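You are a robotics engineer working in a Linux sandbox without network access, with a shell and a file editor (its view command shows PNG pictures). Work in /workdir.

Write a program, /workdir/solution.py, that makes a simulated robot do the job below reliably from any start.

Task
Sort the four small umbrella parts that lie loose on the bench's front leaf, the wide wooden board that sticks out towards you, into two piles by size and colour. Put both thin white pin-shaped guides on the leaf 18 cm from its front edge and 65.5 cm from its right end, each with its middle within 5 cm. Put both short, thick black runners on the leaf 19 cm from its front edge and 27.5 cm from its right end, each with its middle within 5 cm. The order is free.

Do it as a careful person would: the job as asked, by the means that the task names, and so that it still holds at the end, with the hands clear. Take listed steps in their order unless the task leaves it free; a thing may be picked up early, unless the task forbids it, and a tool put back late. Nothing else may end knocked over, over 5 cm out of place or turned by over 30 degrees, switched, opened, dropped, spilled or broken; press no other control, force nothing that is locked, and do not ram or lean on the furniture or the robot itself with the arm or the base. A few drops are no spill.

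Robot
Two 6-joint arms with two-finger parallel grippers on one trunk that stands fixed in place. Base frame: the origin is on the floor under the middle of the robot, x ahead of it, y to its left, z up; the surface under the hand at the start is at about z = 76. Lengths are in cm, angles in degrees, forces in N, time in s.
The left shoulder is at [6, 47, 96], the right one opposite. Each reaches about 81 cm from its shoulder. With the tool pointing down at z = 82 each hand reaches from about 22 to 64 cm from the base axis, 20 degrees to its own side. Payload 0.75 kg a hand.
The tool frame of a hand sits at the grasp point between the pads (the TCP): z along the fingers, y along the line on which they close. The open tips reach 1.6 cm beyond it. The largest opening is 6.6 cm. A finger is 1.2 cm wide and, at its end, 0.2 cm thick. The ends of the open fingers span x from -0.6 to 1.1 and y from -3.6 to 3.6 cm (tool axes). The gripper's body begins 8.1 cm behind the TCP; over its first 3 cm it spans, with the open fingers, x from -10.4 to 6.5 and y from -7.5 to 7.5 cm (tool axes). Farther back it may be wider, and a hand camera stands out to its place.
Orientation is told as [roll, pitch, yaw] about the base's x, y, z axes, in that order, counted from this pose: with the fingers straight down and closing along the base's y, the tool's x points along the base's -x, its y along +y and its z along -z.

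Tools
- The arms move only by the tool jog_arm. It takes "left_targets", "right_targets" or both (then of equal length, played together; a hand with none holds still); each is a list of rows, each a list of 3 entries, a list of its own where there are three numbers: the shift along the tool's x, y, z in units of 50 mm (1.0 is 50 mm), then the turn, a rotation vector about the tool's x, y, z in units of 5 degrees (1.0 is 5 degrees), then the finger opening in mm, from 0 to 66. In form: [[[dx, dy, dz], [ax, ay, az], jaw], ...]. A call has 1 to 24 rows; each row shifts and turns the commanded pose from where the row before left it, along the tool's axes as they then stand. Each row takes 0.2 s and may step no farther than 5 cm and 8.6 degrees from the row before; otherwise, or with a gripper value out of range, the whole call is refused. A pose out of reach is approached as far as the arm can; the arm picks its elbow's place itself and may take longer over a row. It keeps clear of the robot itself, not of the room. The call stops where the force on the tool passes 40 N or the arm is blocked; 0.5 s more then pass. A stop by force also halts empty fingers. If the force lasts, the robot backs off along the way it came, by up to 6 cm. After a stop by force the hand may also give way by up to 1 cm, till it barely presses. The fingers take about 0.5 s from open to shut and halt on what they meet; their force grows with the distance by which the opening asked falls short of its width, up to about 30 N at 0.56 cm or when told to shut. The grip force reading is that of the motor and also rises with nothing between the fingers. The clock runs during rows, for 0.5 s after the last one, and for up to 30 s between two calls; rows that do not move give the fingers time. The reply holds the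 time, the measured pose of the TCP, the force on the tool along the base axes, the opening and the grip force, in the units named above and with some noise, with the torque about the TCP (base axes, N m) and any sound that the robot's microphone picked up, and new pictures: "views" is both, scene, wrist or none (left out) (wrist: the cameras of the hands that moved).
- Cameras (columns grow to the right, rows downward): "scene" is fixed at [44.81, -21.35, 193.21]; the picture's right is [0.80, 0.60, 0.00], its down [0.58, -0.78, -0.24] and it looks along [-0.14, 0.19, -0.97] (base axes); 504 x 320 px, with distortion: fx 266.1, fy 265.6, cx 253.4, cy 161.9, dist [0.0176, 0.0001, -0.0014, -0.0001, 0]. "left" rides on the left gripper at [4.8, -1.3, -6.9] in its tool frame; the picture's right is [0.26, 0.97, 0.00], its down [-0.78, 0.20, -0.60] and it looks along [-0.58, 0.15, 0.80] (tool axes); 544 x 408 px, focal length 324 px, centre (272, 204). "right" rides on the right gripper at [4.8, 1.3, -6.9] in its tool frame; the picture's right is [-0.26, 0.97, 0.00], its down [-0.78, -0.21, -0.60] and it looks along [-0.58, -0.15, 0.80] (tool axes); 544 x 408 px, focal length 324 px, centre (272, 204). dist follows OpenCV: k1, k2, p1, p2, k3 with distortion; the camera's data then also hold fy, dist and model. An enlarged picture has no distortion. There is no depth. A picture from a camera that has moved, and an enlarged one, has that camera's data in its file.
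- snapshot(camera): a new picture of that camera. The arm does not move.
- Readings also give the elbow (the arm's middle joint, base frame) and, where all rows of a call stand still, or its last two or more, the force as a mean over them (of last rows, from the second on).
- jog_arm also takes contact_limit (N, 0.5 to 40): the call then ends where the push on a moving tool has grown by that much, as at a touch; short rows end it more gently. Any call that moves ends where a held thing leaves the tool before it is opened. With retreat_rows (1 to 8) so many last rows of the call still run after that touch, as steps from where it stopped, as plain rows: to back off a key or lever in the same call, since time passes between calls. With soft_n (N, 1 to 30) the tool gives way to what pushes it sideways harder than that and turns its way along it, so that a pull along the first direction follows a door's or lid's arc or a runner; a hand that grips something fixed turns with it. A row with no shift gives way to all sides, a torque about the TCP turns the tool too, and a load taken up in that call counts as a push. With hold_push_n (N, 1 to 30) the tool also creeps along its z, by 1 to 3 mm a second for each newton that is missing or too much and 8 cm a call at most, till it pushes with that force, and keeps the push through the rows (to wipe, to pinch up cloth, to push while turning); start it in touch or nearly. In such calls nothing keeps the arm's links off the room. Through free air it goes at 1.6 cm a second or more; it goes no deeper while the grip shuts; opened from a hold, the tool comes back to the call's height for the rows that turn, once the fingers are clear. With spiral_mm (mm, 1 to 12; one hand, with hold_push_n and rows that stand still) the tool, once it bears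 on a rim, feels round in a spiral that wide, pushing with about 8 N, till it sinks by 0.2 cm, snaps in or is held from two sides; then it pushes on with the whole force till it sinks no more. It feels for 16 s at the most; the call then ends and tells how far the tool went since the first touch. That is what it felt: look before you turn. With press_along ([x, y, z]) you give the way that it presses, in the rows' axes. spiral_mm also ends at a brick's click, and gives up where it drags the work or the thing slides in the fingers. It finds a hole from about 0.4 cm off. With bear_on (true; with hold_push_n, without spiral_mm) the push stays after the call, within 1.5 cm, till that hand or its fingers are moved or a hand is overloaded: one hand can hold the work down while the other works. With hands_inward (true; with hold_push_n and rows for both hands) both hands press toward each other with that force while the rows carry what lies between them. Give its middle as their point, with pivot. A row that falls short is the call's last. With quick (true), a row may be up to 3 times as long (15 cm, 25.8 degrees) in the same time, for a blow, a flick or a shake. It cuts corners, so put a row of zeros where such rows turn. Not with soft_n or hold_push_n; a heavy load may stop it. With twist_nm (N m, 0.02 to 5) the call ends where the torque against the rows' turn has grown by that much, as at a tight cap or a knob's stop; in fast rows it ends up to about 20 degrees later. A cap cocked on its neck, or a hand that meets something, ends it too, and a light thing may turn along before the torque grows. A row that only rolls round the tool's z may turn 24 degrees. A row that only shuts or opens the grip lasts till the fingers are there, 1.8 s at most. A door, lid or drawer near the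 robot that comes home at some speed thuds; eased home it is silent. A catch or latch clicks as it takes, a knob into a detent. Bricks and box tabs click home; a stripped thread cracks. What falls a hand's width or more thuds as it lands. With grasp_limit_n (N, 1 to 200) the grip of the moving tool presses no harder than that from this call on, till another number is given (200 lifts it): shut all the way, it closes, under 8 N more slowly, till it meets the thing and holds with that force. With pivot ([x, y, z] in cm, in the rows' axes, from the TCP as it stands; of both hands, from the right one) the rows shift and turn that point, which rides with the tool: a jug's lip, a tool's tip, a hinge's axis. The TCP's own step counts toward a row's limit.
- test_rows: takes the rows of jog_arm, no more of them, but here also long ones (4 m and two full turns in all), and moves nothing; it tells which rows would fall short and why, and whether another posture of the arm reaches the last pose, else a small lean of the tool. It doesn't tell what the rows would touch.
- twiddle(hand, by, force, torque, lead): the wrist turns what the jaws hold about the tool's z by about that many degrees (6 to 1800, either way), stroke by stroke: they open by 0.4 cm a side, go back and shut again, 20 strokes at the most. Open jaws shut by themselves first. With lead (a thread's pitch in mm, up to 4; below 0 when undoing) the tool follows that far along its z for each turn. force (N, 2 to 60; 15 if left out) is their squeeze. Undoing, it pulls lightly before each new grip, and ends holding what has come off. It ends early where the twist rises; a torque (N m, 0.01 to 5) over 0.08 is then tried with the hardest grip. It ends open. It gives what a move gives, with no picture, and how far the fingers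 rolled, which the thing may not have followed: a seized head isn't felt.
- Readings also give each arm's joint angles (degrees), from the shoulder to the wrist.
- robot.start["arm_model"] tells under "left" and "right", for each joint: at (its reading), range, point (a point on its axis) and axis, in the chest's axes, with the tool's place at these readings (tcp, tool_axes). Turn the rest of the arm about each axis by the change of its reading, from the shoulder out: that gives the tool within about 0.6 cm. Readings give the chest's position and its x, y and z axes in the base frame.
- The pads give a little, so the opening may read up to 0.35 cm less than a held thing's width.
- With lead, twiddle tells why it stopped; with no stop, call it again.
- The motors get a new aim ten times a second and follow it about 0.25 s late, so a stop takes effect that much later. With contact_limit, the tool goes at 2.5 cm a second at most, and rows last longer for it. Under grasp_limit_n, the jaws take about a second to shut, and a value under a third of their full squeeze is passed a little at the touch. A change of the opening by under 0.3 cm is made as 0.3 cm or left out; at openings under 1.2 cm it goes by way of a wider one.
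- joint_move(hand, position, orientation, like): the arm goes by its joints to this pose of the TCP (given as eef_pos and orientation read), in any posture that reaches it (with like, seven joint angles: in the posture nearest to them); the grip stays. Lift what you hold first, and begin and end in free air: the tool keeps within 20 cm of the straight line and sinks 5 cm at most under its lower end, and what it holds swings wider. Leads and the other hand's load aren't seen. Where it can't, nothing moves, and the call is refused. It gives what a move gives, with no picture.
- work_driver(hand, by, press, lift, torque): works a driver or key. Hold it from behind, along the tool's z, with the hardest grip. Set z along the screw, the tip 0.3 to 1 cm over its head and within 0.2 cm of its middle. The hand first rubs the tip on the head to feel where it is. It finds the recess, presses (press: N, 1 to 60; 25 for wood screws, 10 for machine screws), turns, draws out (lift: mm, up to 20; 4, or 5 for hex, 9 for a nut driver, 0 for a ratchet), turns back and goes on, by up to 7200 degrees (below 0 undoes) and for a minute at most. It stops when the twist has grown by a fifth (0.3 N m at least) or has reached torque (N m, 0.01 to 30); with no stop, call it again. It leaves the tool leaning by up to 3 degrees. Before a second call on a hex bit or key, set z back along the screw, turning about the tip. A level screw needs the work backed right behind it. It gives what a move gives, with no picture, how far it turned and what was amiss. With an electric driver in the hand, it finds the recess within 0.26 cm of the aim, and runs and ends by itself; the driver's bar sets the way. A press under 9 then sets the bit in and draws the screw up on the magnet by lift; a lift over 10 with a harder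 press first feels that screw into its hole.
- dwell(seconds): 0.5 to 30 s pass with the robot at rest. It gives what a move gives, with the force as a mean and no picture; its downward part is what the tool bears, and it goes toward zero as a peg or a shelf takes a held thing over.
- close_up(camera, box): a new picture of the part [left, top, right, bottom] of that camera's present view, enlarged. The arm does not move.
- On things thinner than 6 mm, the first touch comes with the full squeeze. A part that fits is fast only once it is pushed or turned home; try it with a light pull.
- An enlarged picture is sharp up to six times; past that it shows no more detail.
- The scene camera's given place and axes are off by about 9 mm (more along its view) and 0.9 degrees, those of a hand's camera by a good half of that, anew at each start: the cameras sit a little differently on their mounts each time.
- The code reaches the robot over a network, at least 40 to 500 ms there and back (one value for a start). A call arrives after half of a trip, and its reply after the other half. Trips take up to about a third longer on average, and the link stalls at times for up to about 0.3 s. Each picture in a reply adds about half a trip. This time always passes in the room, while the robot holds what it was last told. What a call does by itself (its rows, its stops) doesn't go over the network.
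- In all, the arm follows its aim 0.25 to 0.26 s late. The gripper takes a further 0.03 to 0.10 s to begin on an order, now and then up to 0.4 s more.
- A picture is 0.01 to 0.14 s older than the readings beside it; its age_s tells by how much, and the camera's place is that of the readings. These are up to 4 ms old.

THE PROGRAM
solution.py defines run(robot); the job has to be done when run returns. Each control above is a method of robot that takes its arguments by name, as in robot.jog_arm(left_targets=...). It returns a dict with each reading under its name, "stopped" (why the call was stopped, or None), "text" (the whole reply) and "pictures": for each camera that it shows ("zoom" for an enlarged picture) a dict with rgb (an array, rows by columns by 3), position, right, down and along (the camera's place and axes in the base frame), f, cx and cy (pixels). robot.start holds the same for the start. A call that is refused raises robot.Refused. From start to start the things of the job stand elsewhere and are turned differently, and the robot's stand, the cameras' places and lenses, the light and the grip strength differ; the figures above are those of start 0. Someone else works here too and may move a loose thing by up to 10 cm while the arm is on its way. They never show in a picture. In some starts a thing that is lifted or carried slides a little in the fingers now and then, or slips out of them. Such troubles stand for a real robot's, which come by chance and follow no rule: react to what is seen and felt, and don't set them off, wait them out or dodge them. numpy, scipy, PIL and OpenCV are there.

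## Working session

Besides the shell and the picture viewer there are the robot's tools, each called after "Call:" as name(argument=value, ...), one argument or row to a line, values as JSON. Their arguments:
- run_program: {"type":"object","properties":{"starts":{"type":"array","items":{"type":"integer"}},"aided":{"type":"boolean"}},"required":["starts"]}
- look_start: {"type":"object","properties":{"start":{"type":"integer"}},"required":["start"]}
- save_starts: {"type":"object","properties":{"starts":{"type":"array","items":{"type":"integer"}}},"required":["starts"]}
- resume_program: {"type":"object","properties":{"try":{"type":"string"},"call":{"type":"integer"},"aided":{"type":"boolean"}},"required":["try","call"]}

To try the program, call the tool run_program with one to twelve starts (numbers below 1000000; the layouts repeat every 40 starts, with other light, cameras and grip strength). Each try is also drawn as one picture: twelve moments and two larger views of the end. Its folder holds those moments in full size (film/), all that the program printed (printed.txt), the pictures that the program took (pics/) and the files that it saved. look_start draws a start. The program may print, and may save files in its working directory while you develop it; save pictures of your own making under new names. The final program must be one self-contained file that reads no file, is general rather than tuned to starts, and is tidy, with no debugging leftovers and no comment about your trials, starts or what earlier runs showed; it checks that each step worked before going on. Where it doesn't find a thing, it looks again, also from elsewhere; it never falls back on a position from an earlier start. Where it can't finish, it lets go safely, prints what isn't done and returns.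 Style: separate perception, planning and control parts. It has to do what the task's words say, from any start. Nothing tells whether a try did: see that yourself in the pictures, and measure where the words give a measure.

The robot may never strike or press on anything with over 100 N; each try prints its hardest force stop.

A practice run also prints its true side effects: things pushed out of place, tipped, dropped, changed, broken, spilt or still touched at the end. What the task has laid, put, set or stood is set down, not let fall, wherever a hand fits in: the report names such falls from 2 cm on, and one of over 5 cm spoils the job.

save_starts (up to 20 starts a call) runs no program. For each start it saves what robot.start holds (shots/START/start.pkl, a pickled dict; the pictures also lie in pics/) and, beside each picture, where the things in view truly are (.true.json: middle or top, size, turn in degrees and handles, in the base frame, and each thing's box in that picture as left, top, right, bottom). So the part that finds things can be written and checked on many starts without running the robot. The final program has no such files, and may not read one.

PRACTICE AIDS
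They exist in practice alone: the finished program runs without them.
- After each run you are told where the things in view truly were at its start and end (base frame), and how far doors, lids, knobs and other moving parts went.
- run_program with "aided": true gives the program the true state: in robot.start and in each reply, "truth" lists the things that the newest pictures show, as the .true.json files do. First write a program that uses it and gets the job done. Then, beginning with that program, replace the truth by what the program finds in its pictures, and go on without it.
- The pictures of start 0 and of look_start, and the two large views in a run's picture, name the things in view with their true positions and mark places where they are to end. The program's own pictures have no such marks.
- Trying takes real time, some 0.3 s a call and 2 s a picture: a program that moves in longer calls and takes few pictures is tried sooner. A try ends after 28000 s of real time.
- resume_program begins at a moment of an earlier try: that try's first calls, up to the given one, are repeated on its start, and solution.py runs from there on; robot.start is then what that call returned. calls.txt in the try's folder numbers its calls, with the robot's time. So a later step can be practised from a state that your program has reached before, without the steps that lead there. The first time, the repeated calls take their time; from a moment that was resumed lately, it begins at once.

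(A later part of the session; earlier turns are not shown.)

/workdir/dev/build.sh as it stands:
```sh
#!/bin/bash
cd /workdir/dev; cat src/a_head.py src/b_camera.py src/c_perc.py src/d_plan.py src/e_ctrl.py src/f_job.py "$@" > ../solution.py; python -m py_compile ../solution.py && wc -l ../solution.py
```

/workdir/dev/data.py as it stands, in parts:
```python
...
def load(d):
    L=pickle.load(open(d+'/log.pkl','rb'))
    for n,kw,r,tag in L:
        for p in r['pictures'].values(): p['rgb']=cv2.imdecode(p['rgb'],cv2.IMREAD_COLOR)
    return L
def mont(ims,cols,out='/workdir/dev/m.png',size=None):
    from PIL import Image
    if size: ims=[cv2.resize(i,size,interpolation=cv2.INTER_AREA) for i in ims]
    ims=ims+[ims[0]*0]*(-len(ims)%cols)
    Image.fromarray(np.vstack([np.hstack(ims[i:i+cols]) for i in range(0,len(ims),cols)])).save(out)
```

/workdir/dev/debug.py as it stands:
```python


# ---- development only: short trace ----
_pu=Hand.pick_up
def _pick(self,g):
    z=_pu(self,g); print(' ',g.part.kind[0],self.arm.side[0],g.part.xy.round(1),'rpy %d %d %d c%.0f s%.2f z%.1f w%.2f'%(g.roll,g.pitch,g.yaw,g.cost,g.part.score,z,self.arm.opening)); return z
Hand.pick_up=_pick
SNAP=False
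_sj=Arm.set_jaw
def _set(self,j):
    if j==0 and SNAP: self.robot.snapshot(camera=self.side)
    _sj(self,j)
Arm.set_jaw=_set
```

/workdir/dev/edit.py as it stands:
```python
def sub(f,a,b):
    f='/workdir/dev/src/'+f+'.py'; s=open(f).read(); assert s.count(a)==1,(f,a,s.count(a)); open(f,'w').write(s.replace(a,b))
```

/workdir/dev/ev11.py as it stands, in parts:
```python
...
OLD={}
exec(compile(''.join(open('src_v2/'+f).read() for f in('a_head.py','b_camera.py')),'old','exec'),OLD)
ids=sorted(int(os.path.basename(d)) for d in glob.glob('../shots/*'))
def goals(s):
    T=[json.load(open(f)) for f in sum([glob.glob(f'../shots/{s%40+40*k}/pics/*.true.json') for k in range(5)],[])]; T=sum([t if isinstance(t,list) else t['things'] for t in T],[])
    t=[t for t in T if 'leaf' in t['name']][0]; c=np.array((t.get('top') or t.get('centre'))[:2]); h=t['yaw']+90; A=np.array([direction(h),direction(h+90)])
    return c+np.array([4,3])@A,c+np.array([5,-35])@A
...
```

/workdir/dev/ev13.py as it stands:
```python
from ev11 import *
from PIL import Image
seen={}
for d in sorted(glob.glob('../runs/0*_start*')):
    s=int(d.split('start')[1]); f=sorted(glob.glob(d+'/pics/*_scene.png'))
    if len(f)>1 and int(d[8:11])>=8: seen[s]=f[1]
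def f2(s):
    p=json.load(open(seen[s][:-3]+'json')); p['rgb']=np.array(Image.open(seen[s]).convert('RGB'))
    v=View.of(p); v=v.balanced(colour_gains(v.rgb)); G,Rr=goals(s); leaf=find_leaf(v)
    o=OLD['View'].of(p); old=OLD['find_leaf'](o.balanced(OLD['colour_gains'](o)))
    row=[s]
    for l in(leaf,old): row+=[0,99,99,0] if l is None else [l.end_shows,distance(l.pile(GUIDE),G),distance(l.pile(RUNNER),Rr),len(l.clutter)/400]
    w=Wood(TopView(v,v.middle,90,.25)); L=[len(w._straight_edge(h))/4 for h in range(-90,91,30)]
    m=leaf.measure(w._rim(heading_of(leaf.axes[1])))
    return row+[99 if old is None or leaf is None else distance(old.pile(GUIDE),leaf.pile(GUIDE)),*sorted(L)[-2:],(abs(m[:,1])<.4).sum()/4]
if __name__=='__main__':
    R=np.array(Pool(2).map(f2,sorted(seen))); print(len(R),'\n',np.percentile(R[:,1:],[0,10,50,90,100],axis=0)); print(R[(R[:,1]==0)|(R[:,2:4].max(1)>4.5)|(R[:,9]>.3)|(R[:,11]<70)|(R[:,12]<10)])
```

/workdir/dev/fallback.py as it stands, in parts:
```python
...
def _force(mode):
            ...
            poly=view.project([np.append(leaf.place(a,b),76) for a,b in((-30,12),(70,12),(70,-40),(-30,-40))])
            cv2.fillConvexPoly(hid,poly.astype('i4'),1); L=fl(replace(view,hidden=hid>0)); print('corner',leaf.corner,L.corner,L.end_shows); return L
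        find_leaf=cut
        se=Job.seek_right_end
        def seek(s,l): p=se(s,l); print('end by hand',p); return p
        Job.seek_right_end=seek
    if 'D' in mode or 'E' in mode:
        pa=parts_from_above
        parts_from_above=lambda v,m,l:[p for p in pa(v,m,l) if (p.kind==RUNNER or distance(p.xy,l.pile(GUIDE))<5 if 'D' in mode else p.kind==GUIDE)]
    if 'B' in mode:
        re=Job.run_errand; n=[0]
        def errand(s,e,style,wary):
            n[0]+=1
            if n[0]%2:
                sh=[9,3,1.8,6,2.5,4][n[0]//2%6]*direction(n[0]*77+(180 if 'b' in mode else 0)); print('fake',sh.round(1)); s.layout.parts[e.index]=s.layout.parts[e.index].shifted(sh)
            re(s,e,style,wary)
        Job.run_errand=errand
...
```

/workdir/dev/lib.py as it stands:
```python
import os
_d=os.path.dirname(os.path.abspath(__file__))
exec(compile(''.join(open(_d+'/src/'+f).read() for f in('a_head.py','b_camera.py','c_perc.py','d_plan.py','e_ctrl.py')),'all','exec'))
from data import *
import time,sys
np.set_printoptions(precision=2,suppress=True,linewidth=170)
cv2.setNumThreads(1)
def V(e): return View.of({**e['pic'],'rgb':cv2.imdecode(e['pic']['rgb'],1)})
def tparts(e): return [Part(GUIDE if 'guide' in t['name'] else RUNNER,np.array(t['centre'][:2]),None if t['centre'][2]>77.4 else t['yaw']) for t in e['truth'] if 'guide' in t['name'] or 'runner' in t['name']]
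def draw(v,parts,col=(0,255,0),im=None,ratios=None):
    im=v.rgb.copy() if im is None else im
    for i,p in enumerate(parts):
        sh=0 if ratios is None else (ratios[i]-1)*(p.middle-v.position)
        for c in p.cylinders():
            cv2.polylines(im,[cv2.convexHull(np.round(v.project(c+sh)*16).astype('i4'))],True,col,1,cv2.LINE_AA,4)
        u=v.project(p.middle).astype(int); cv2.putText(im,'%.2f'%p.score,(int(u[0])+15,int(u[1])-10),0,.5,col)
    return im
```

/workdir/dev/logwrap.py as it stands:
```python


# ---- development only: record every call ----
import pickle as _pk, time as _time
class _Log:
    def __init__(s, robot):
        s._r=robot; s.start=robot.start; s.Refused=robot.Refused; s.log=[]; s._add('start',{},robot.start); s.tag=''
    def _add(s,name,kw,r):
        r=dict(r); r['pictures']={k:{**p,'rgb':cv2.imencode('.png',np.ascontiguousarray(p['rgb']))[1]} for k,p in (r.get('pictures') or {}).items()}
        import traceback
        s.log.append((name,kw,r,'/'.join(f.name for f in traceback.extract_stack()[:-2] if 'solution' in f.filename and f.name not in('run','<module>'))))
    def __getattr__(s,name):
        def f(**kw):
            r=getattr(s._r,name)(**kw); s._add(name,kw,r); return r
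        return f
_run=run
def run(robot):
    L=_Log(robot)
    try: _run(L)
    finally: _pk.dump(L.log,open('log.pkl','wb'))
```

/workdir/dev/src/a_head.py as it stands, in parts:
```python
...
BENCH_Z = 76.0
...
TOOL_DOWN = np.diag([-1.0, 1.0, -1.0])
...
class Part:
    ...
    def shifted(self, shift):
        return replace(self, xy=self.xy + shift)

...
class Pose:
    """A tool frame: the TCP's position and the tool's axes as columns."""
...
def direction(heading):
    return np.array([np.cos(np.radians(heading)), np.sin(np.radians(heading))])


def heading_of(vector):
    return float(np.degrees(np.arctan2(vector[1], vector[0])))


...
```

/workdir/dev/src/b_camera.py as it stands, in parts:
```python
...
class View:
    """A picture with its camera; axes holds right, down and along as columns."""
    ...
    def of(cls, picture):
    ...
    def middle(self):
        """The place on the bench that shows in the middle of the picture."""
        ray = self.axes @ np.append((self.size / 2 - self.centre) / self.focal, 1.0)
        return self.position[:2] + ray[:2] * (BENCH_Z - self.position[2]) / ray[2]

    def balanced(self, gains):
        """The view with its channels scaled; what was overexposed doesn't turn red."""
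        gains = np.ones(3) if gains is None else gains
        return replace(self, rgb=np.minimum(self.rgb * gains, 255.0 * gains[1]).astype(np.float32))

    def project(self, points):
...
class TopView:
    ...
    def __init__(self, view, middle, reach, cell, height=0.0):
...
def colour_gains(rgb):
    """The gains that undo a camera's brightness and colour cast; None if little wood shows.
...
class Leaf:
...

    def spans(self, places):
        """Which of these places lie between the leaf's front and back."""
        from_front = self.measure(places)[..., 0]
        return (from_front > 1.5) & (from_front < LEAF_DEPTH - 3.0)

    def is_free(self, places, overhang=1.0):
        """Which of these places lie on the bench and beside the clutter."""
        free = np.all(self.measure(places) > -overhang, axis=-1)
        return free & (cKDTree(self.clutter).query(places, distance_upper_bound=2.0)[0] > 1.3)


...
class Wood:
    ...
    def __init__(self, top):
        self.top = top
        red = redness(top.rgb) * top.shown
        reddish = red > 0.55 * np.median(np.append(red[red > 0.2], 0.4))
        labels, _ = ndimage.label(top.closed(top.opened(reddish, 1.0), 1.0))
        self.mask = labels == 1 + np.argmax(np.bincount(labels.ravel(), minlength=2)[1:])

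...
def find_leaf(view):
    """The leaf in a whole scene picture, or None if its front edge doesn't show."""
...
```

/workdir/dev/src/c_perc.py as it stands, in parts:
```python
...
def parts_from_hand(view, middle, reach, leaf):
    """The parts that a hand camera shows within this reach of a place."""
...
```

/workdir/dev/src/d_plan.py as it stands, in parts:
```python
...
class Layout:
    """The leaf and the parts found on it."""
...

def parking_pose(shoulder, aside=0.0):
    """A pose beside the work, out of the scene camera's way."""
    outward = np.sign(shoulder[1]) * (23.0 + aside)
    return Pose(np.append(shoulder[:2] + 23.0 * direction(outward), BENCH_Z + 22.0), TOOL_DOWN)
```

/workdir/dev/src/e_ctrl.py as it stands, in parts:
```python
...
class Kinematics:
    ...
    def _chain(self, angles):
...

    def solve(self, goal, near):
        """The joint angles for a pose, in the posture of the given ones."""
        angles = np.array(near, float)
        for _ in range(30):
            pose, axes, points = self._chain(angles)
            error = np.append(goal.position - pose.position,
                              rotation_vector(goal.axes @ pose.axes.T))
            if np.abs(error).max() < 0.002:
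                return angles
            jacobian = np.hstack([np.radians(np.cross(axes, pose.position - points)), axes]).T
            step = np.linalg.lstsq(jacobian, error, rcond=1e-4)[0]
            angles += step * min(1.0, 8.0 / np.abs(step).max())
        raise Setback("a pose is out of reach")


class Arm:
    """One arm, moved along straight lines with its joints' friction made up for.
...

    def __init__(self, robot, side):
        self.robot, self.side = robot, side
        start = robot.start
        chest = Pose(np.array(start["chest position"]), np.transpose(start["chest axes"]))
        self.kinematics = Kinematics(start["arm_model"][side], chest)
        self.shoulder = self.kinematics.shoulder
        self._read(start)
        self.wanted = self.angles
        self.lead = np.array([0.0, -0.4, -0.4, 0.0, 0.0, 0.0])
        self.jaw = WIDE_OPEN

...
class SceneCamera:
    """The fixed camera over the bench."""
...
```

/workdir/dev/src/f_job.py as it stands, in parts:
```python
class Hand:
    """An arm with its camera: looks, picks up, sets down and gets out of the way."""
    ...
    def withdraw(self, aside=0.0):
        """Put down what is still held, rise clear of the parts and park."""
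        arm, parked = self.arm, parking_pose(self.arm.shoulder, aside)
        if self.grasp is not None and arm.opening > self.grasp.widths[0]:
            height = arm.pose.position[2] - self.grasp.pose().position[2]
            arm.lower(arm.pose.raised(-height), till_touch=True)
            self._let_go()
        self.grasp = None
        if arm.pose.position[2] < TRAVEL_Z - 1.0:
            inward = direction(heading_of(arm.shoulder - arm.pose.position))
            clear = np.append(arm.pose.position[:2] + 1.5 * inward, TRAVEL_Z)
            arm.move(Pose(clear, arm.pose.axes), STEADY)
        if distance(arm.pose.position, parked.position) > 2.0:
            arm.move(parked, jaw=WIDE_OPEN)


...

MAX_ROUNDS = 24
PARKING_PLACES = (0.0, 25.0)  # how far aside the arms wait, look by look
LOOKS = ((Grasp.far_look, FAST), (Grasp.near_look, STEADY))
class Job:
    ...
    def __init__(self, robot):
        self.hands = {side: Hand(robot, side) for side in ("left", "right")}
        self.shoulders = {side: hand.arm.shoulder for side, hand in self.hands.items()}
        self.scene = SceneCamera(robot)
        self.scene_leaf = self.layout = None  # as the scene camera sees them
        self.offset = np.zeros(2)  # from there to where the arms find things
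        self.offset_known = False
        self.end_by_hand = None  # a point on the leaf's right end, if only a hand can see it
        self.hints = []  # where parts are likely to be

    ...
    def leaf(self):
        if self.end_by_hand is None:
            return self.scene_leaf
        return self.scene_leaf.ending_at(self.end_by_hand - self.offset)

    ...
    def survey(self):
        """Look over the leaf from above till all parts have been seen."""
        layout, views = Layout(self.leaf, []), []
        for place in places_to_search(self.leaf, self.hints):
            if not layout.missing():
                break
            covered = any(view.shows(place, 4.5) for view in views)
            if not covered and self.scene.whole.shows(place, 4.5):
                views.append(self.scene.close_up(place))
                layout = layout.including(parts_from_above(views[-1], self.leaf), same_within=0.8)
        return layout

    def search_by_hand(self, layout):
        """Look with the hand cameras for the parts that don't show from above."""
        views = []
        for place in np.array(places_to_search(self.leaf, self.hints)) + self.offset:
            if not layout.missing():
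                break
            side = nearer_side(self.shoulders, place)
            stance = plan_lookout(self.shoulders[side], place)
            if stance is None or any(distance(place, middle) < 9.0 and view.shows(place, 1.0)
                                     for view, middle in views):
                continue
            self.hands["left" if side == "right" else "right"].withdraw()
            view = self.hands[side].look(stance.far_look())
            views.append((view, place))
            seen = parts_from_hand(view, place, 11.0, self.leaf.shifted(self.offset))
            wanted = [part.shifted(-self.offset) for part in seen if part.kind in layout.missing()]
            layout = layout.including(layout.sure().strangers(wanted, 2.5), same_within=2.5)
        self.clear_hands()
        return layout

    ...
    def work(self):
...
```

Call:
run_program(
  starts=[230,270,350],
)

```text
start 230: the program ran to its end; ended at 830 s after 250 calls; force stops 0; side effects: none; picture: runs/029_start230/film.png
truly, at the start (base frame, cm): white spring guide middle [53.5, 65.0, 76.4], turned 158.0 degrees; bench front leaf top [40.3, 65.8, 76.0], turned -45.0 degrees; black runner middle [59.5, 55.1, 77.6], turned 6.0 degrees; white spring guide middle [48.4, 60.3, 76.4], turned 128.0 degrees; black runner middle [50.8, 44.3, 77.6], turned -7.0 degrees
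truly, at the end (base frame, cm): black runner middle [69.0, 43.7, 77.6], turned -11.0 degrees; black runner middle [66.7, 46.9, 77.6], turned -37.0 degrees
truly, parts that move: spring coil slides from 0 (shut) to -55 (open) mm: -0 at the start, -0 to -0 on the way, -0 at the end; pressure knob turns from 0 (shut) to 320 (open) degrees: 200 at the start, 200 to 200 on the way, 200 at the end
  r l [59.4 55.4] rpy 0 -24 8 c24 s0.97 z0.1 w1.94
  r l [50.9 44.7] rpy 0 -24 -2 c24 s0.98 z0.0 w1.98
Looking again: the guide is not where it was seen.
Done: a runner is 1.1 cm from its place.
Done: a runner is 2.8 cm from its place.
Not done: not every guide was found.

start 270: the program ran to its end; ended at 622 s after 215 calls; force stops 0; side effects: none; picture: runs/029_start270/film.png
truly, at the start (base frame, cm): white spring guide middle [53.5, 65.0, 76.4], turned 158.0 degrees; bench front leaf top [40.3, 65.8, 76.0], turned -45.0 degrees; black runner middle [59.5, 55.1, 77.6], turned 6.0 degrees; white spring guide middle [48.4, 60.3, 76.4], turned 128.0 degrees; black runner middle [50.8, 44.3, 77.6], turned -7.0 degrees
truly, at the end (base frame, cm): white spring guide middle [41.6, 70.4, 76.4], turned -158.0 degrees; bench front leaf top [40.3, 65.8, 76.0], turned -45.0 degrees; black runner middle [69.3, 43.3, 77.6], turned -9.0 degrees; white spring guide middle [48.4, 60.3, 76.4], turned 128.0 degrees; black runner middle [67.2, 46.2, 77.6], turned -38.0 degrees
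  r l [59.5 55.6] rpy 0 -24 9 c27 s0.96 z0.1 w1.95
  r l [50.8 44.8] rpy 0 -24 -2 c27 s0.96 z0.2 w1.95
  g l [53.6 65. ] rpy 0 0 -16 c2 s0.82 z-0.0 w0.50
Done: a guide is 0.2 cm from its place.
Done: a runner is 1.0 cm from its place.
Done: a runner is 2.7 cm from its place.
Not done: not every guide was found.

start 350: the program ran to its end; ended at 168 s after 74 calls; force stops 0; side effects: none; picture: runs/029_start350/film.png
truly, at the start (base frame, cm): white spring guide middle [53.5, 65.0, 76.4], turned 158.0 degrees; bench front leaf top [40.3, 65.8, 76.0], turned -45.0 degrees; black runner middle [59.5, 55.1, 77.6], turned 6.0 degrees; white spring guide middle [48.4, 60.3, 76.4], turned 128.0 degrees; black runner middle [50.8, 44.3, 77.6], turned -7.0 degrees
truly, at the end (base frame, cm): white spring guide middle [42.9, 69.2, 76.4], turned -158.0 degrees; bench front leaf top [40.3, 65.8, 76.0], turned -45.0 degrees; black runner middle [69.5, 43.7, 77.6], turned -7.0 degrees; white spring guide middle [40.5, 72.2, 76.4], turned -157.0 degrees; black runner middle [67.2, 46.5, 77.6], turned -37.0 degrees
  r l [59.5 55.5] rpy 0 -24 9 c26 s0.98 z0.1 w1.96
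  r l [50.9 44.8] rpy 0 -24 -2 c26 s0.99 z-0.1 w1.98
  g l [48.4 60.3] rpy 0 0 -45 c4 s0.90 z0.0 w0.36
  g l [53.6 64.9] rpy 0 0 -16 c2 s0.90 z-0.0 w0.36
Done: a guide is 1.3 cm from its place.
Done: a guide is 2.5 cm from its place.
Done: a runner is 1.1 cm from its place.
Done: a runner is 2.6 cm from its place.
```

Call:
save_starts(
  starts=[470,510,550,590,630,670,710,750,790,830,870,910,950,990,1030,1070,1110,1150,1190,1230],
)

```text
shots/470: start.pkl, pics/000_scene.true.json, pics/000_right.true.json, pics/000_left.true.json
shots/510: start.pkl, pics/000_scene.true.json, pics/000_right.true.json, pics/000_left.true.json
shots/550: start.pkl, pics/000_scene.true.json, pics/000_right.true.json, pics/000_left.true.json
shots/590: start.pkl, pics/000_scene.true.json, pics/000_right.true.json, pics/000_left.true.json
shots/630: start.pkl, pics/000_scene.true.json, pics/000_right.true.json, pics/000_left.true.json
shots/670: start.pkl, pics/000_scene.true.json, pics/000_right.true.json, pics/000_left.true.json
shots/710: start.pkl, pics/000_scene.true.json, pics/000_right.true.json, pics/000_left.true.json
shots/750: start.pkl, pics/000_scene.true.json, pics/000_right.true.json, pics/000_left.true.json
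shots/790: start.pkl, pics/000_scene.true.json, pics/000_right.true.json, pics/000_left.true.json
shots/830: start.pkl, pics/000_scene.true.json, pics/000_right.true.json, pics/000_left.true.json
shots/870: start.pkl, pics/000_scene.true.json, pics/000_right.true.json, pics/000_left.true.json
shots/910: start.pkl, pics/000_scene.true.json, pics/000_right.true.json, pics/000_left.true.json
shots/950: start.pkl, pics/000_scene.true.json, pics/000_right.true.json, pics/000_left.true.json
shots/990: start.pkl, pics/000_scene.true.json, pics/000_right.true.json, pics/000_left.true.json
shots/1030: start.pkl, pics/000_scene.true.json, pics/000_right.true.json, pics/000_left.true.json
shots/1070: start.pkl, pics/000_scene.true.json, pics/000_right.true.json, pics/000_left.true.json
shots/1110: start.pkl, pics/000_scene.true.json, pics/000_right.true.json, pics/000_left.true.json
shots/1150: start.pkl, pics/000_scene.true.json, pics/000_right.true.json, pics/000_left.true.json
shots/1190: start.pkl, pics/000_scene.true.json, pics/000_right.true.json, pics/000_left.true.json
shots/1230: start.pkl, pics/000_scene.true.json, pics/000_right.true.json, pics/000_left.true.json
```

```bash
cd /workdir/dev; cat > v2.py <<'E'
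from lib import *
ims=[]
for d in sys.argv[1:]:
    L=load(d)
    sc=[l for l in L if 'scene' in l[2]['pictures'] and l[0]=='snapshot']; z=[l for l in L if l[0]=='close_up']
    print(d,len(sc),len(z),sc[0][2]['pictures']['scene']['position'])
    ims+=[sc[-1][2]['pictures']['scene']['rgb']]+[l[2]['pictures']['zoom']['rgb'] for l in z[:2]]
    tags=[]
    for n,kw,r,tag in L:
        t='/'.join(tag.split('/')[2:5]) if n!='jog_arm' else '/'.join(tag.split('/')[2:5])
        if tags and tags[-1][0]==t: tags[-1][1]+=1
        else: tags.append([t,1,r.get('time_s')])
    print([(t.split('/',1)[-1],n,tt) for t,n,tt in tags if 'take_stock' in t or 'search' in t])
mont(ims,3,size=(504,320))
E
python v2.py ../runs/029_start230 ../runs/029_start270; cat ev12.py
```

```text
../runs/029_start230 1 100 [-15.41  35.89 195.66]
[('measure_leaf/clear_hands', 2, 3.1), ('measure_leaf/look', 1, None), ('survey/close_up', 26, None), ('clear_hands/withdraw', 2, 86.6), ('survey/close_up', 25, None), ('clear_hands/withdraw', 2, 164.7), ('survey/close_up', 25, None), ('search_by_hand/look', 56, 216.9), ('search_by_hand/clear_hands', 1, 495.8), ('clear_hands/withdraw', 1, 504.6), ('survey/close_up', 24, None), ('search_by_hand/look', 58, 546.1), ('search_by_hand/clear_hands', 1, 830.3)]
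../runs/029_start270 1 110 [ 14.43  38.58 203.76]
[('measure_leaf/clear_hands', 2, 3.2), ('measure_leaf/look', 1, None), ('survey/close_up', 28, None), ('clear_hands/withdraw', 2, 99.9), ('survey/close_up', 28, None), ('clear_hands/withdraw', 2, 192.7), ('survey/close_up', 28, None), ('clear_hands/withdraw', 2, 287.7), ('survey/close_up', 26, None), ('search_by_hand/look', 55, 340.2), ('search_by_hand/clear_hands', 1, 621.8)]
from lib import *
import json
from multiprocessing import Pool
ids=sorted(int(os.path.basename(d)) for d in glob.glob('../shots/*'))
def f(s):
    st=pickle.load(open(f'../shots/{s}/start.pkl','rb')); v=View.of(st['pictures']['scene'])
    T=[json.load(open(f)) for f in sum([glob.glob(f'../shots/{s%40+40*k}/pics/*.true.json') for k in range(5)],[])]; T=sum([t if isinstance(t,list) else t['things'] for t in T],[])
    t=[t for t in T if 'leaf' in t['name']][0]; c=np.array(t['top'][:2])+[-14,-62.5]
    class Rb: start=st
    out=[s,*v.position]
    end=np.array([[c[0]+a,c[1],76] for a in np.arange(1.5,28,.5)]); px=v.project(end); ins=np.all((px>3)&(px<v.size-4),1); out.append(ins.sum()/2)
    for aside in(0,25):
        a=Arm(Rb,'right'); q=a.kinematics.solve(parking_pose(a.shoulder,aside),a.angles); pose,_,pts=a.kinematics._chain(q)
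        P=np.vstack([np.linspace(p,q_,12) for p,q_ in zip(pts[:-1],pts[1:])]+[np.linspace(pts[-1],pose.position,8),pose.to_base(hand_points(6.6)[-18:]*[.7,.7,1.2])])
        def hid(X):
            r=X-v.position; r/=np.linalg.norm(r,axis=1,keepdims=True); d=P-v.position
            return np.linalg.norm(np.cross(r[:,None],d[None]),axis=-1).min(1)<4
        g=np.array([[c[0]+a,c[1]+b,76] for a in np.arange(1,29) for b in range(0,60)])
        out+=[(ins&~hid(end)).sum()/2,hid(g).sum()]
    return out
R=np.array(Pool(8).map(f,ids)); print(np.percentile(R[:,1:],[0,5,50,95,100],axis=0)); print(R[np.argsort(R[:,5])[:12]]); print(R[np.argsort(-R[:,6])[:5]])
```

View /workdir/dev/m.png

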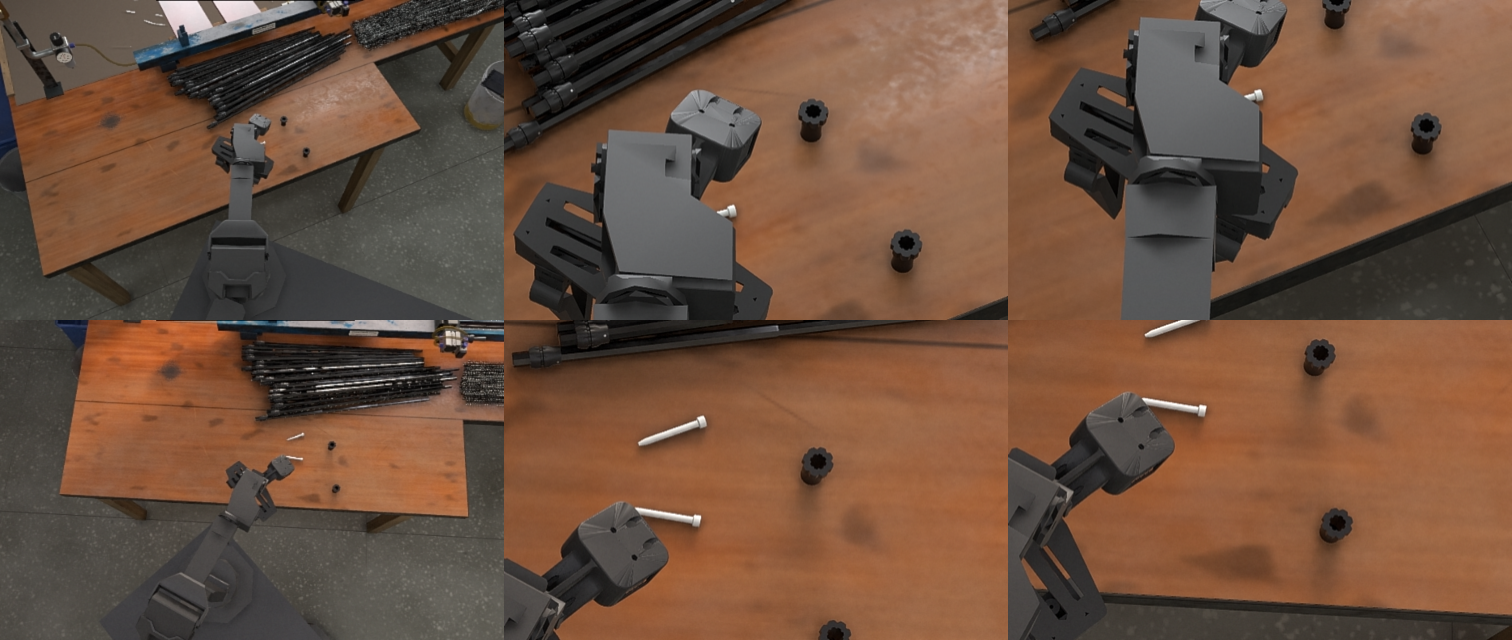

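```bash
cd /workdir/dev; cat > v3.py <<'E'
from ev11 import *
for d in('../runs/029_start230','../runs/029_start270'):
    L=load(d); p=[l for l in L if l[0]=='snapshot'][0][2]['pictures']['scene']; v=View.of(p); leaf=find_leaf(v.balanced(colour_gains(v.rgb)))
    print(d,'guides on free bench?',leaf.is_free(np.array([[53.5,65],[48.4,60.3]])))
R=[]
for s in ids:
    v=View.of(pickle.load(open(f'../shots/{s}/start.pkl','rb'))['pictures']['scene']); G,Rr=goals(s)
    R.append([s,heading_of(v.middle-[6,47]),-heading_of(v.middle-[6,-47]),*(v.middle-(G+Rr)/2),*v.position])
R=np.array(R); n=R[:,0]%40!=30
print(np.percentile(R[n,1:],[0,5,50,95,100],axis=0)); print(np.percentile(R[~n,1:],[0,5,50,95,100],axis=0)); print(R[~n])
E
python v3.py
```

```text
../runs/029_start230 guides on free bench? [False False]
../runs/029_start270 guides on free bench? [ True False]
[[-79.77 -82.42 -31.3   -8.11 -24.24 -40.76 163.76]
 [-70.37 -78.12 -25.52   4.45 -11.98 -16.84 190.62]
 [-54.7  -66.72 -11.78  11.76  52.27  10.07 196.29]
 [-40.29 -58.44  -4.02  18.9   75.69  37.01 232.07]
 [-35.85 -55.99   2.14  23.83  98.37  67.65 233.68]]
[[ -1.01 -76.51 -25.56 -11.08 -15.41  24.36 182.89]
 [  5.75 -76.06 -23.56  -7.13   6.46  30.28 195.38]
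 [ 19.04 -73.1  -16.45   1.88  37.07  59.84 200.75]
 [ 32.17 -70.27 -11.54   7.58  67.33  87.19 204.36]
 [ 33.82 -67.77  -8.51   9.89  85.23  97.56 231.07]]
[[  30.     24.99  -72.01  -12.84    6.09   60.29   63.24  198.84]
 [  70.     16.67  -75.82  -23.1    -2.97   37.07   55.9   204.25]
 [ 110.     27.46  -73.6   -16.13    6.3    29.17   85.52  199.29]
 [ 150.     16.57  -75.47  -22.39   -2.81   33.67   45.77  203.88]
 [ 190.     20.43  -76.51  -24.03   -1.45   48.75   63.35  201.76]
 [ 230.     18.94  -70.69  -11.35    2.18  -15.41   35.89  195.66]
 [ 270.     27.18  -74.95  -19.46    4.4    14.43   38.58  203.76]
 [ 310.     15.74  -73.11  -17.58   -1.87   36.73   87.3   198.43]
 [ 350.     19.04  -72.32  -15.13    0.95   85.23   82.06  182.89]
 [ 390.     19.49  -71.33  -12.71    2.1    59.34   24.36  195.81]
 [ 430.     33.82  -75.01  -18.11    9.89   22.58   87.07  198.8 ]
 [ 470.     31.18  -75.02  -18.8     7.49   15.03   49.61  204.46]
 [ 510.     25.7   -73.1   -15.35    5.43   40.57   45.67  203.79]
 [ 550.      6.49  -67.77   -8.51   -6.09   70.2    62.61  195.09]
 [ 590.     10.75  -72.59  -17.46   -4.72   30.92   34.71  203.81]
 [ 630.      8.48  -73.29  -19.26   -6.26   43.93   97.56  231.07]
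 [ 670.     24.43  -71.93  -12.78    5.7    58.58   65.61  198.97]
 [ 710.      8.32  -69.86  -12.37   -5.34   64.46   44.55  197.96]
 [ 750.     16.74  -70.91  -12.49    0.25   -1.52   41.24  200.75]
 [ 790.     21.59  -73.02  -16.14    2.26   33.79   83.69  199.77]
 [ 830.     12.91  -72.    -15.8    -3.11   33.63   33.81  202.8 ]
 [ 870.     24.6   -73.33  -16.17    4.27   15.75   59.84  204.25]
 [ 910.     18.7   -70.82  -11.72    1.88   43.29   26.75  200.1 ]
 [ 950.     11.37  -72.96  -18.09   -4.49   38.36   77.28  200.88]
 [ 990.     -1.01  -76.06  -25.56  -11.08   48.19   81.23  198.3 ]
 [1030.     10.36  -72.06  -16.45   -4.75   37.44   38.99  203.2 ]
 [1070.     30.75  -76.07  -21.45    5.6    25.18   78.15  201.36]
 [1110.     28.61  -73.94  -16.69    6.84   36.92   55.18  203.78]
 [1150.     33.16  -75.97  -20.73    7.67   21.51   84.79  199.75]
 [1190.     27.93  -73.15  -14.88    7.32   39.68   60.54  203.52]
 [1230.      5.02  -72.5   -18.32   -7.99   58.69   36.59  199.15]]
```

```bash
cd /workdir/dev; cat > e5.py <<'E'
from edit import sub
sub('b_camera','''        ray = self.axes @ np.append((self.size / 2 - self.centre) / self.focal, 1.0)
        return self.position[:2] + ray[:2] * (BENCH_Z - self.position[2]) / ray[2]
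''','''        ray = self.axes @ np.append((self.size / 2 - self.centre) / self.focal, 1.0)
        return self.behind(self.position + ray)

    def behind(self, points):
        """The places on the bench that these points hide."""
        rays = points - self.position
        return self.position[:2] + rays[..., :2] * (BENCH_Z - self.position[2]) / rays[..., 2:]
''')
sub('b_camera','''    def spans(self, places):''','''    def cleared(self, places, radius):
        """The leaf without the clutter that seems to lie on it round these places."""
        near = cKDTree(places).query(self.clutter)[0] < radius
        return replace(self, clutter=self.clutter[~(near & self.spans(self.clutter))])

    def spans(self, places):''')
sub('d_plan','''def parking_pose(shoulder, aside=0.0):
    """A pose beside the work, out of the scene camera's way."""
    outward = np.sign(shoulder[1]) * (23.0 + aside)
    return Pose(np.append(shoulder[:2] + 23.0 * direction(outward), BENCH_Z + 22.0), TOOL_DOWN)
''','''def parking_pose(shoulder, work, aside=0.0):
    """A pose out of the scene camera's way: outwards if the work lies between the arms,
    and inwards if it lies before this one."""
    outwards = np.sign(shoulder[1])
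    to_work = outwards * heading_of(work - shoulder[:2])
    heading = outwards * (23.0 + aside if to_work < -20.0 else to_work - 70.0 - aside)
    return Pose(np.append(shoulder[:2] + 23.0 * direction(heading), BENCH_Z + 22.0), TOOL_DOWN)
''')
sub('e_ctrl','''    def solve(self, goal, near):''','''    def skeleton(self, angles):
        """Points along the arm, from the shoulder to the TCP."""
        pose, _, points = self._chain(angles)
        joints = np.vstack([points[1:], pose.position])
        return np.linspace(joints[:-1], joints[1:], 6).reshape(-1, 3)

    def solve(self, goal, near):''')
sub('f_job','''    def __init__(self, robot, side):
        self.arm = Arm(robot, side)
''','''    def __init__(self, robot, side, work):
        """work is roughly the middle of the place where the hands work."""
        self.arm, self.work = Arm(robot, side), work
''')
sub('f_job','''parking_pose(self.arm.shoulder, aside)''','''parking_pose(self.arm.shoulder, self.work, aside)''')
sub('f_job','''        self.hands = {side: Hand(robot, side) for side in ("left", "right")}
        self.shoulders = {side: hand.arm.shoulder for side, hand in self.hands.items()}
        self.scene = SceneCamera(robot)
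''','''        self.scene = SceneCamera(robot)
        self.hands = {side: Hand(robot, side, self.scene.whole.middle) for side in SIDES}
        self.shoulders = {side: hand.arm.shoulder for side, hand in self.hands.items()}
''')
sub('f_job','''MAX_ROUNDS = 24
''','''SIDES = ("left", "right")
MAX_ROUNDS = 24
''')
sub('f_job','''            self.hands["left" if side == "right" else "right"].withdraw()
''','''            self.hands[SIDES[1 - SIDES.index(side)]].withdraw()
''')
sub('f_job','''        """Look over the leaf from above till all parts have been seen."""
        layout, views = Layout(self.leaf, []), []
''','''        """Look over the leaf from above till all parts have been seen.

        From there the parked arms look like clutter, but a hand may go where they seem to be.
        """
        arms = [hand.arm.kinematics.skeleton(hand.arm.angles) for hand in self.hands.values()]
        hidden = self.scene.whole.behind(np.vstack(arms))
        layout, views = Layout(self.leaf.cleared(hidden, radius=17.0), []), []
''')
sub('f_job','''parts_from_hand(view, place, 11.0, self.leaf.shifted(self.offset))''','''parts_from_hand(view, place, 11.0, layout.leaf.shifted(self.offset))''')
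E
python e5.py; sed -i 's/lambda v,m,l:\[p for p in pa(v,m,l)/lambda v,l:[p for p in pa(v,l)/' fallback.py
cat > v4.py <<'E'
from ev13 import *
ims=[]
for s in map(int,sys.argv[1:]):
    p=json.load(open(seen[s][:-3]+'json')); p['rgb']=np.array(Image.open(seen[s]).convert('RGB'))
    v=View.of(p); leaf=find_leaf(v.balanced(colour_gains(v.rgb)))
    class Rb: start=pickle.load(open(f'../shots/{s}/start.pkl','rb'))
    P=[]
    for side in('left','right'):
        a=Arm(Rb,side); P.append(a.kinematics.skeleton(a.kinematics.solve(parking_pose(a.shoulder,np.array([30,0])),a.angles)))
    H=v.behind(np.vstack(P)); l2=leaf.cleared(H,17); im=p['rgb'].copy()
    for pts,c in((leaf.clutter,(255,0,0)),(l2.clutter,(0,0,255)),(H,(0,255,0))):
        for u in v.project(np.c_[pts,np.full(len(pts),76)]): cv2.circle(im,tuple(int(round(a)) for a in u),0 if c[1]==0 else 2,c)
    ims.append(im)
mont(ims,3,size=(504,320))
E
python v4.py 230 270 293 21 22 29 24 35 243
```

```text
(no output)
```

View /workdir/dev/m.png

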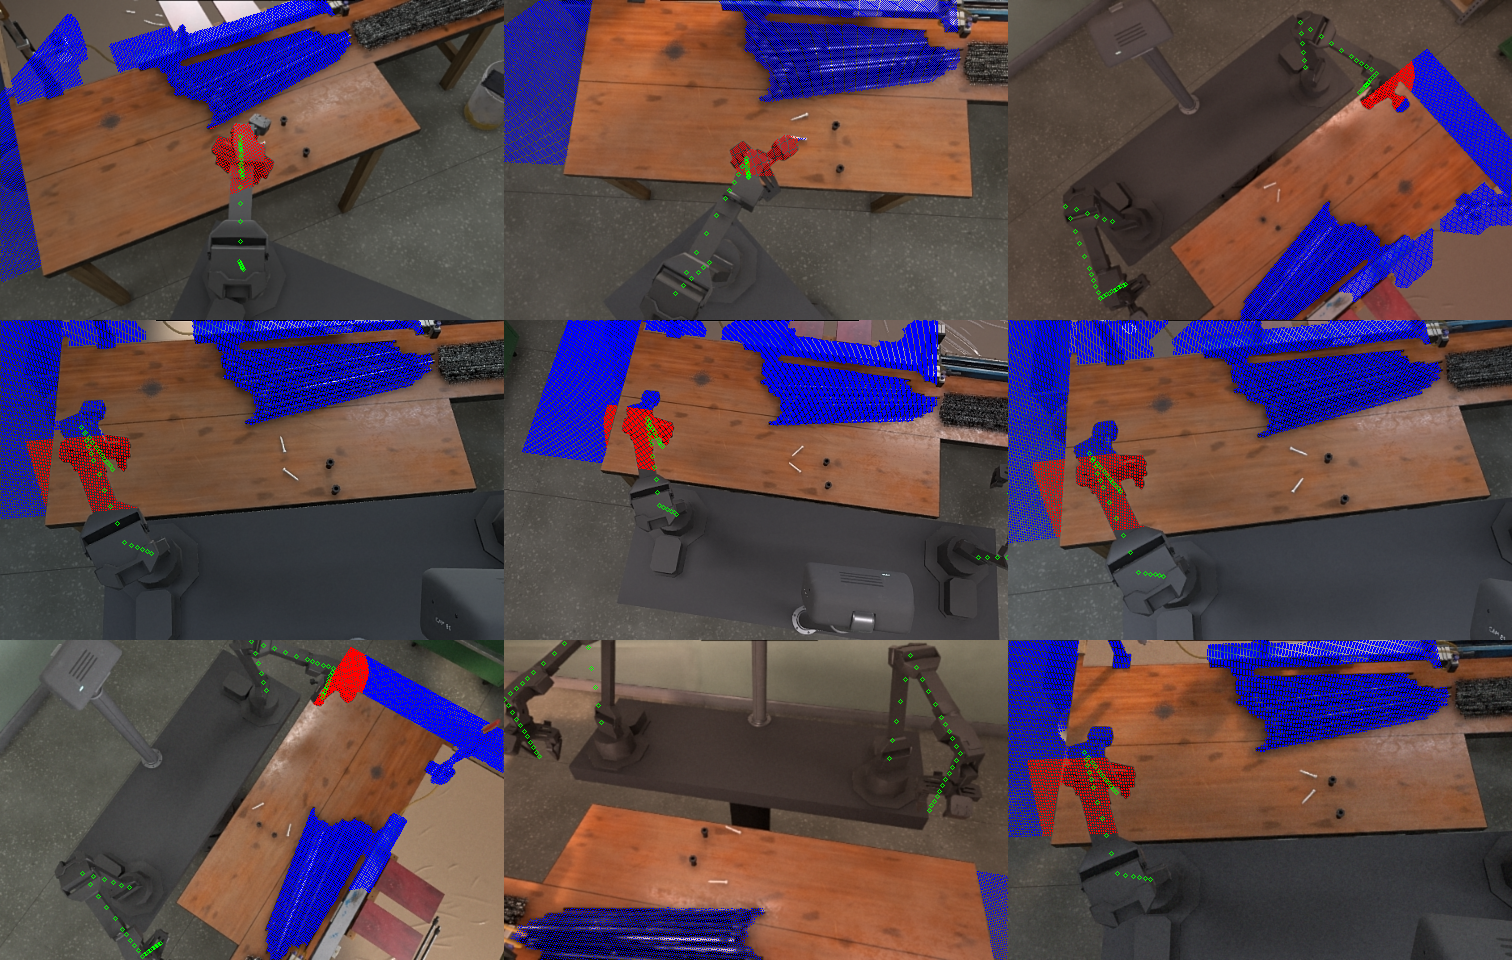

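```bash
cd /workdir/dev; python - <<'E'
from edit import sub
sub('f_job','radius=17.0','radius=22.0')
E
cat > badpark.py <<'E'


_pp=parking_pose
def parking_pose(shoulder,work,aside=0.0): return _pp(shoulder,np.array([30.,0.]),aside)
E
./build.sh debug.py badpark.py logwrap.py
```

```text
1552 ../solution.py
```

Call:
run_program(
  starts=[230,270],
)

```text
start 230: the program ran to its end; ended at 441 s after 228 calls; force stops 0; side effects: none; picture: runs/031_start230/film.png
truly, at the start (base frame, cm): white spring guide middle [53.5, 65.0, 76.4], turned 158.0 degrees; bench front leaf top [40.3, 65.8, 76.0], turned -45.0 degrees; black runner middle [59.5, 55.1, 77.6], turned 6.0 degrees; white spring guide middle [48.4, 60.3, 76.4], turned 128.0 degrees; black runner middle [50.8, 44.3, 77.6], turned -7.0 degrees
truly, at the end (base frame, cm): white spring guide middle [40.4, 70.0, 76.4], turned -157.0 degrees; bench front leaf top [40.3, 65.8, 76.0], turned -45.0 degrees; black runner middle [69.1, 43.8, 77.6], turned -9.0 degrees; white spring guide middle [39.1, 72.6, 76.4], turned -157.0 degrees; black runner middle [66.6, 46.8, 77.6], turned -37.0 degrees
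Looking again: things are not where they were seen.
  r l [59.4 55.5] rpy 0 -24 9 c24 s0.97 z0.3 w1.94
  r l [50.8 44.7] rpy 0 -24 -2 c24 s0.98 z0.2 w1.94
  g l [48.6 60.1] rpy 0 0 -45 c3 s0.83 z0.0 w0.36
  g l [53.6 64.9] rpy 0 0 -15 c2 s0.84 z0.0 w0.36
Done: a guide is 1.5 cm from its place.
Done: a guide is 2.0 cm from its place.
Done: a runner is 1.1 cm from its place.
Done: a runner is 2.8 cm from its place.

start 270: the program ran to its end; ended at 469 s after 227 calls; force stops 0; side effects: none; picture: runs/031_start270/film.png
truly, at the start (base frame, cm): white spring guide middle [53.5, 65.0, 76.4], turned 158.0 degrees; bench front leaf top [40.3, 65.8, 76.0], turned -45.0 degrees; black runner middle [59.5, 55.1, 77.6], turned 6.0 degrees; white spring guide middle [48.4, 60.3, 76.4], turned 128.0 degrees; black runner middle [50.8, 44.3, 77.6], turned -7.0 degrees
truly, at the end (base frame, cm): white spring guide middle [41.5, 70.4, 76.4], turned -158.0 degrees; bench front leaf top [40.3, 65.8, 76.0], turned -45.0 degrees; black runner middle [69.7, 43.3, 77.6], turned -10.0 degrees; white spring guide middle [40.2, 72.7, 76.4], turned -172.0 degrees; black runner middle [66.7, 45.8, 77.6], turned -21.0 degrees
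  r l [59.5 55.6] rpy 0 -24 9 c27 s0.96 z0.1 w1.95
  r l [50.8 44.8] rpy 0 -24 -2 c27 s0.96 z-0.1 w1.95
Looking again: things are not where they were seen.
  g l [53.6 64.9] rpy 0 0 -16 c2 s0.84 z0.0 w0.38
  g l [48.6 60.2] rpy 0 0 -46 c4 s0.86 z-0.0 w0.38
  g l [39.  73.4] rpy 0 0 13 c1 s0.90 z-0.0 w0.38
Done: a guide is 0.1 cm from its place.
Done: a guide is 2.5 cm from its place.
Done: a runner is 1.2 cm from its place.
Done: a runner is 2.8 cm from its place.
```

```bash
cd /workdir/dev; ./build.sh debug.py logwrap.py
```

```text
1548 ../solution.py
```

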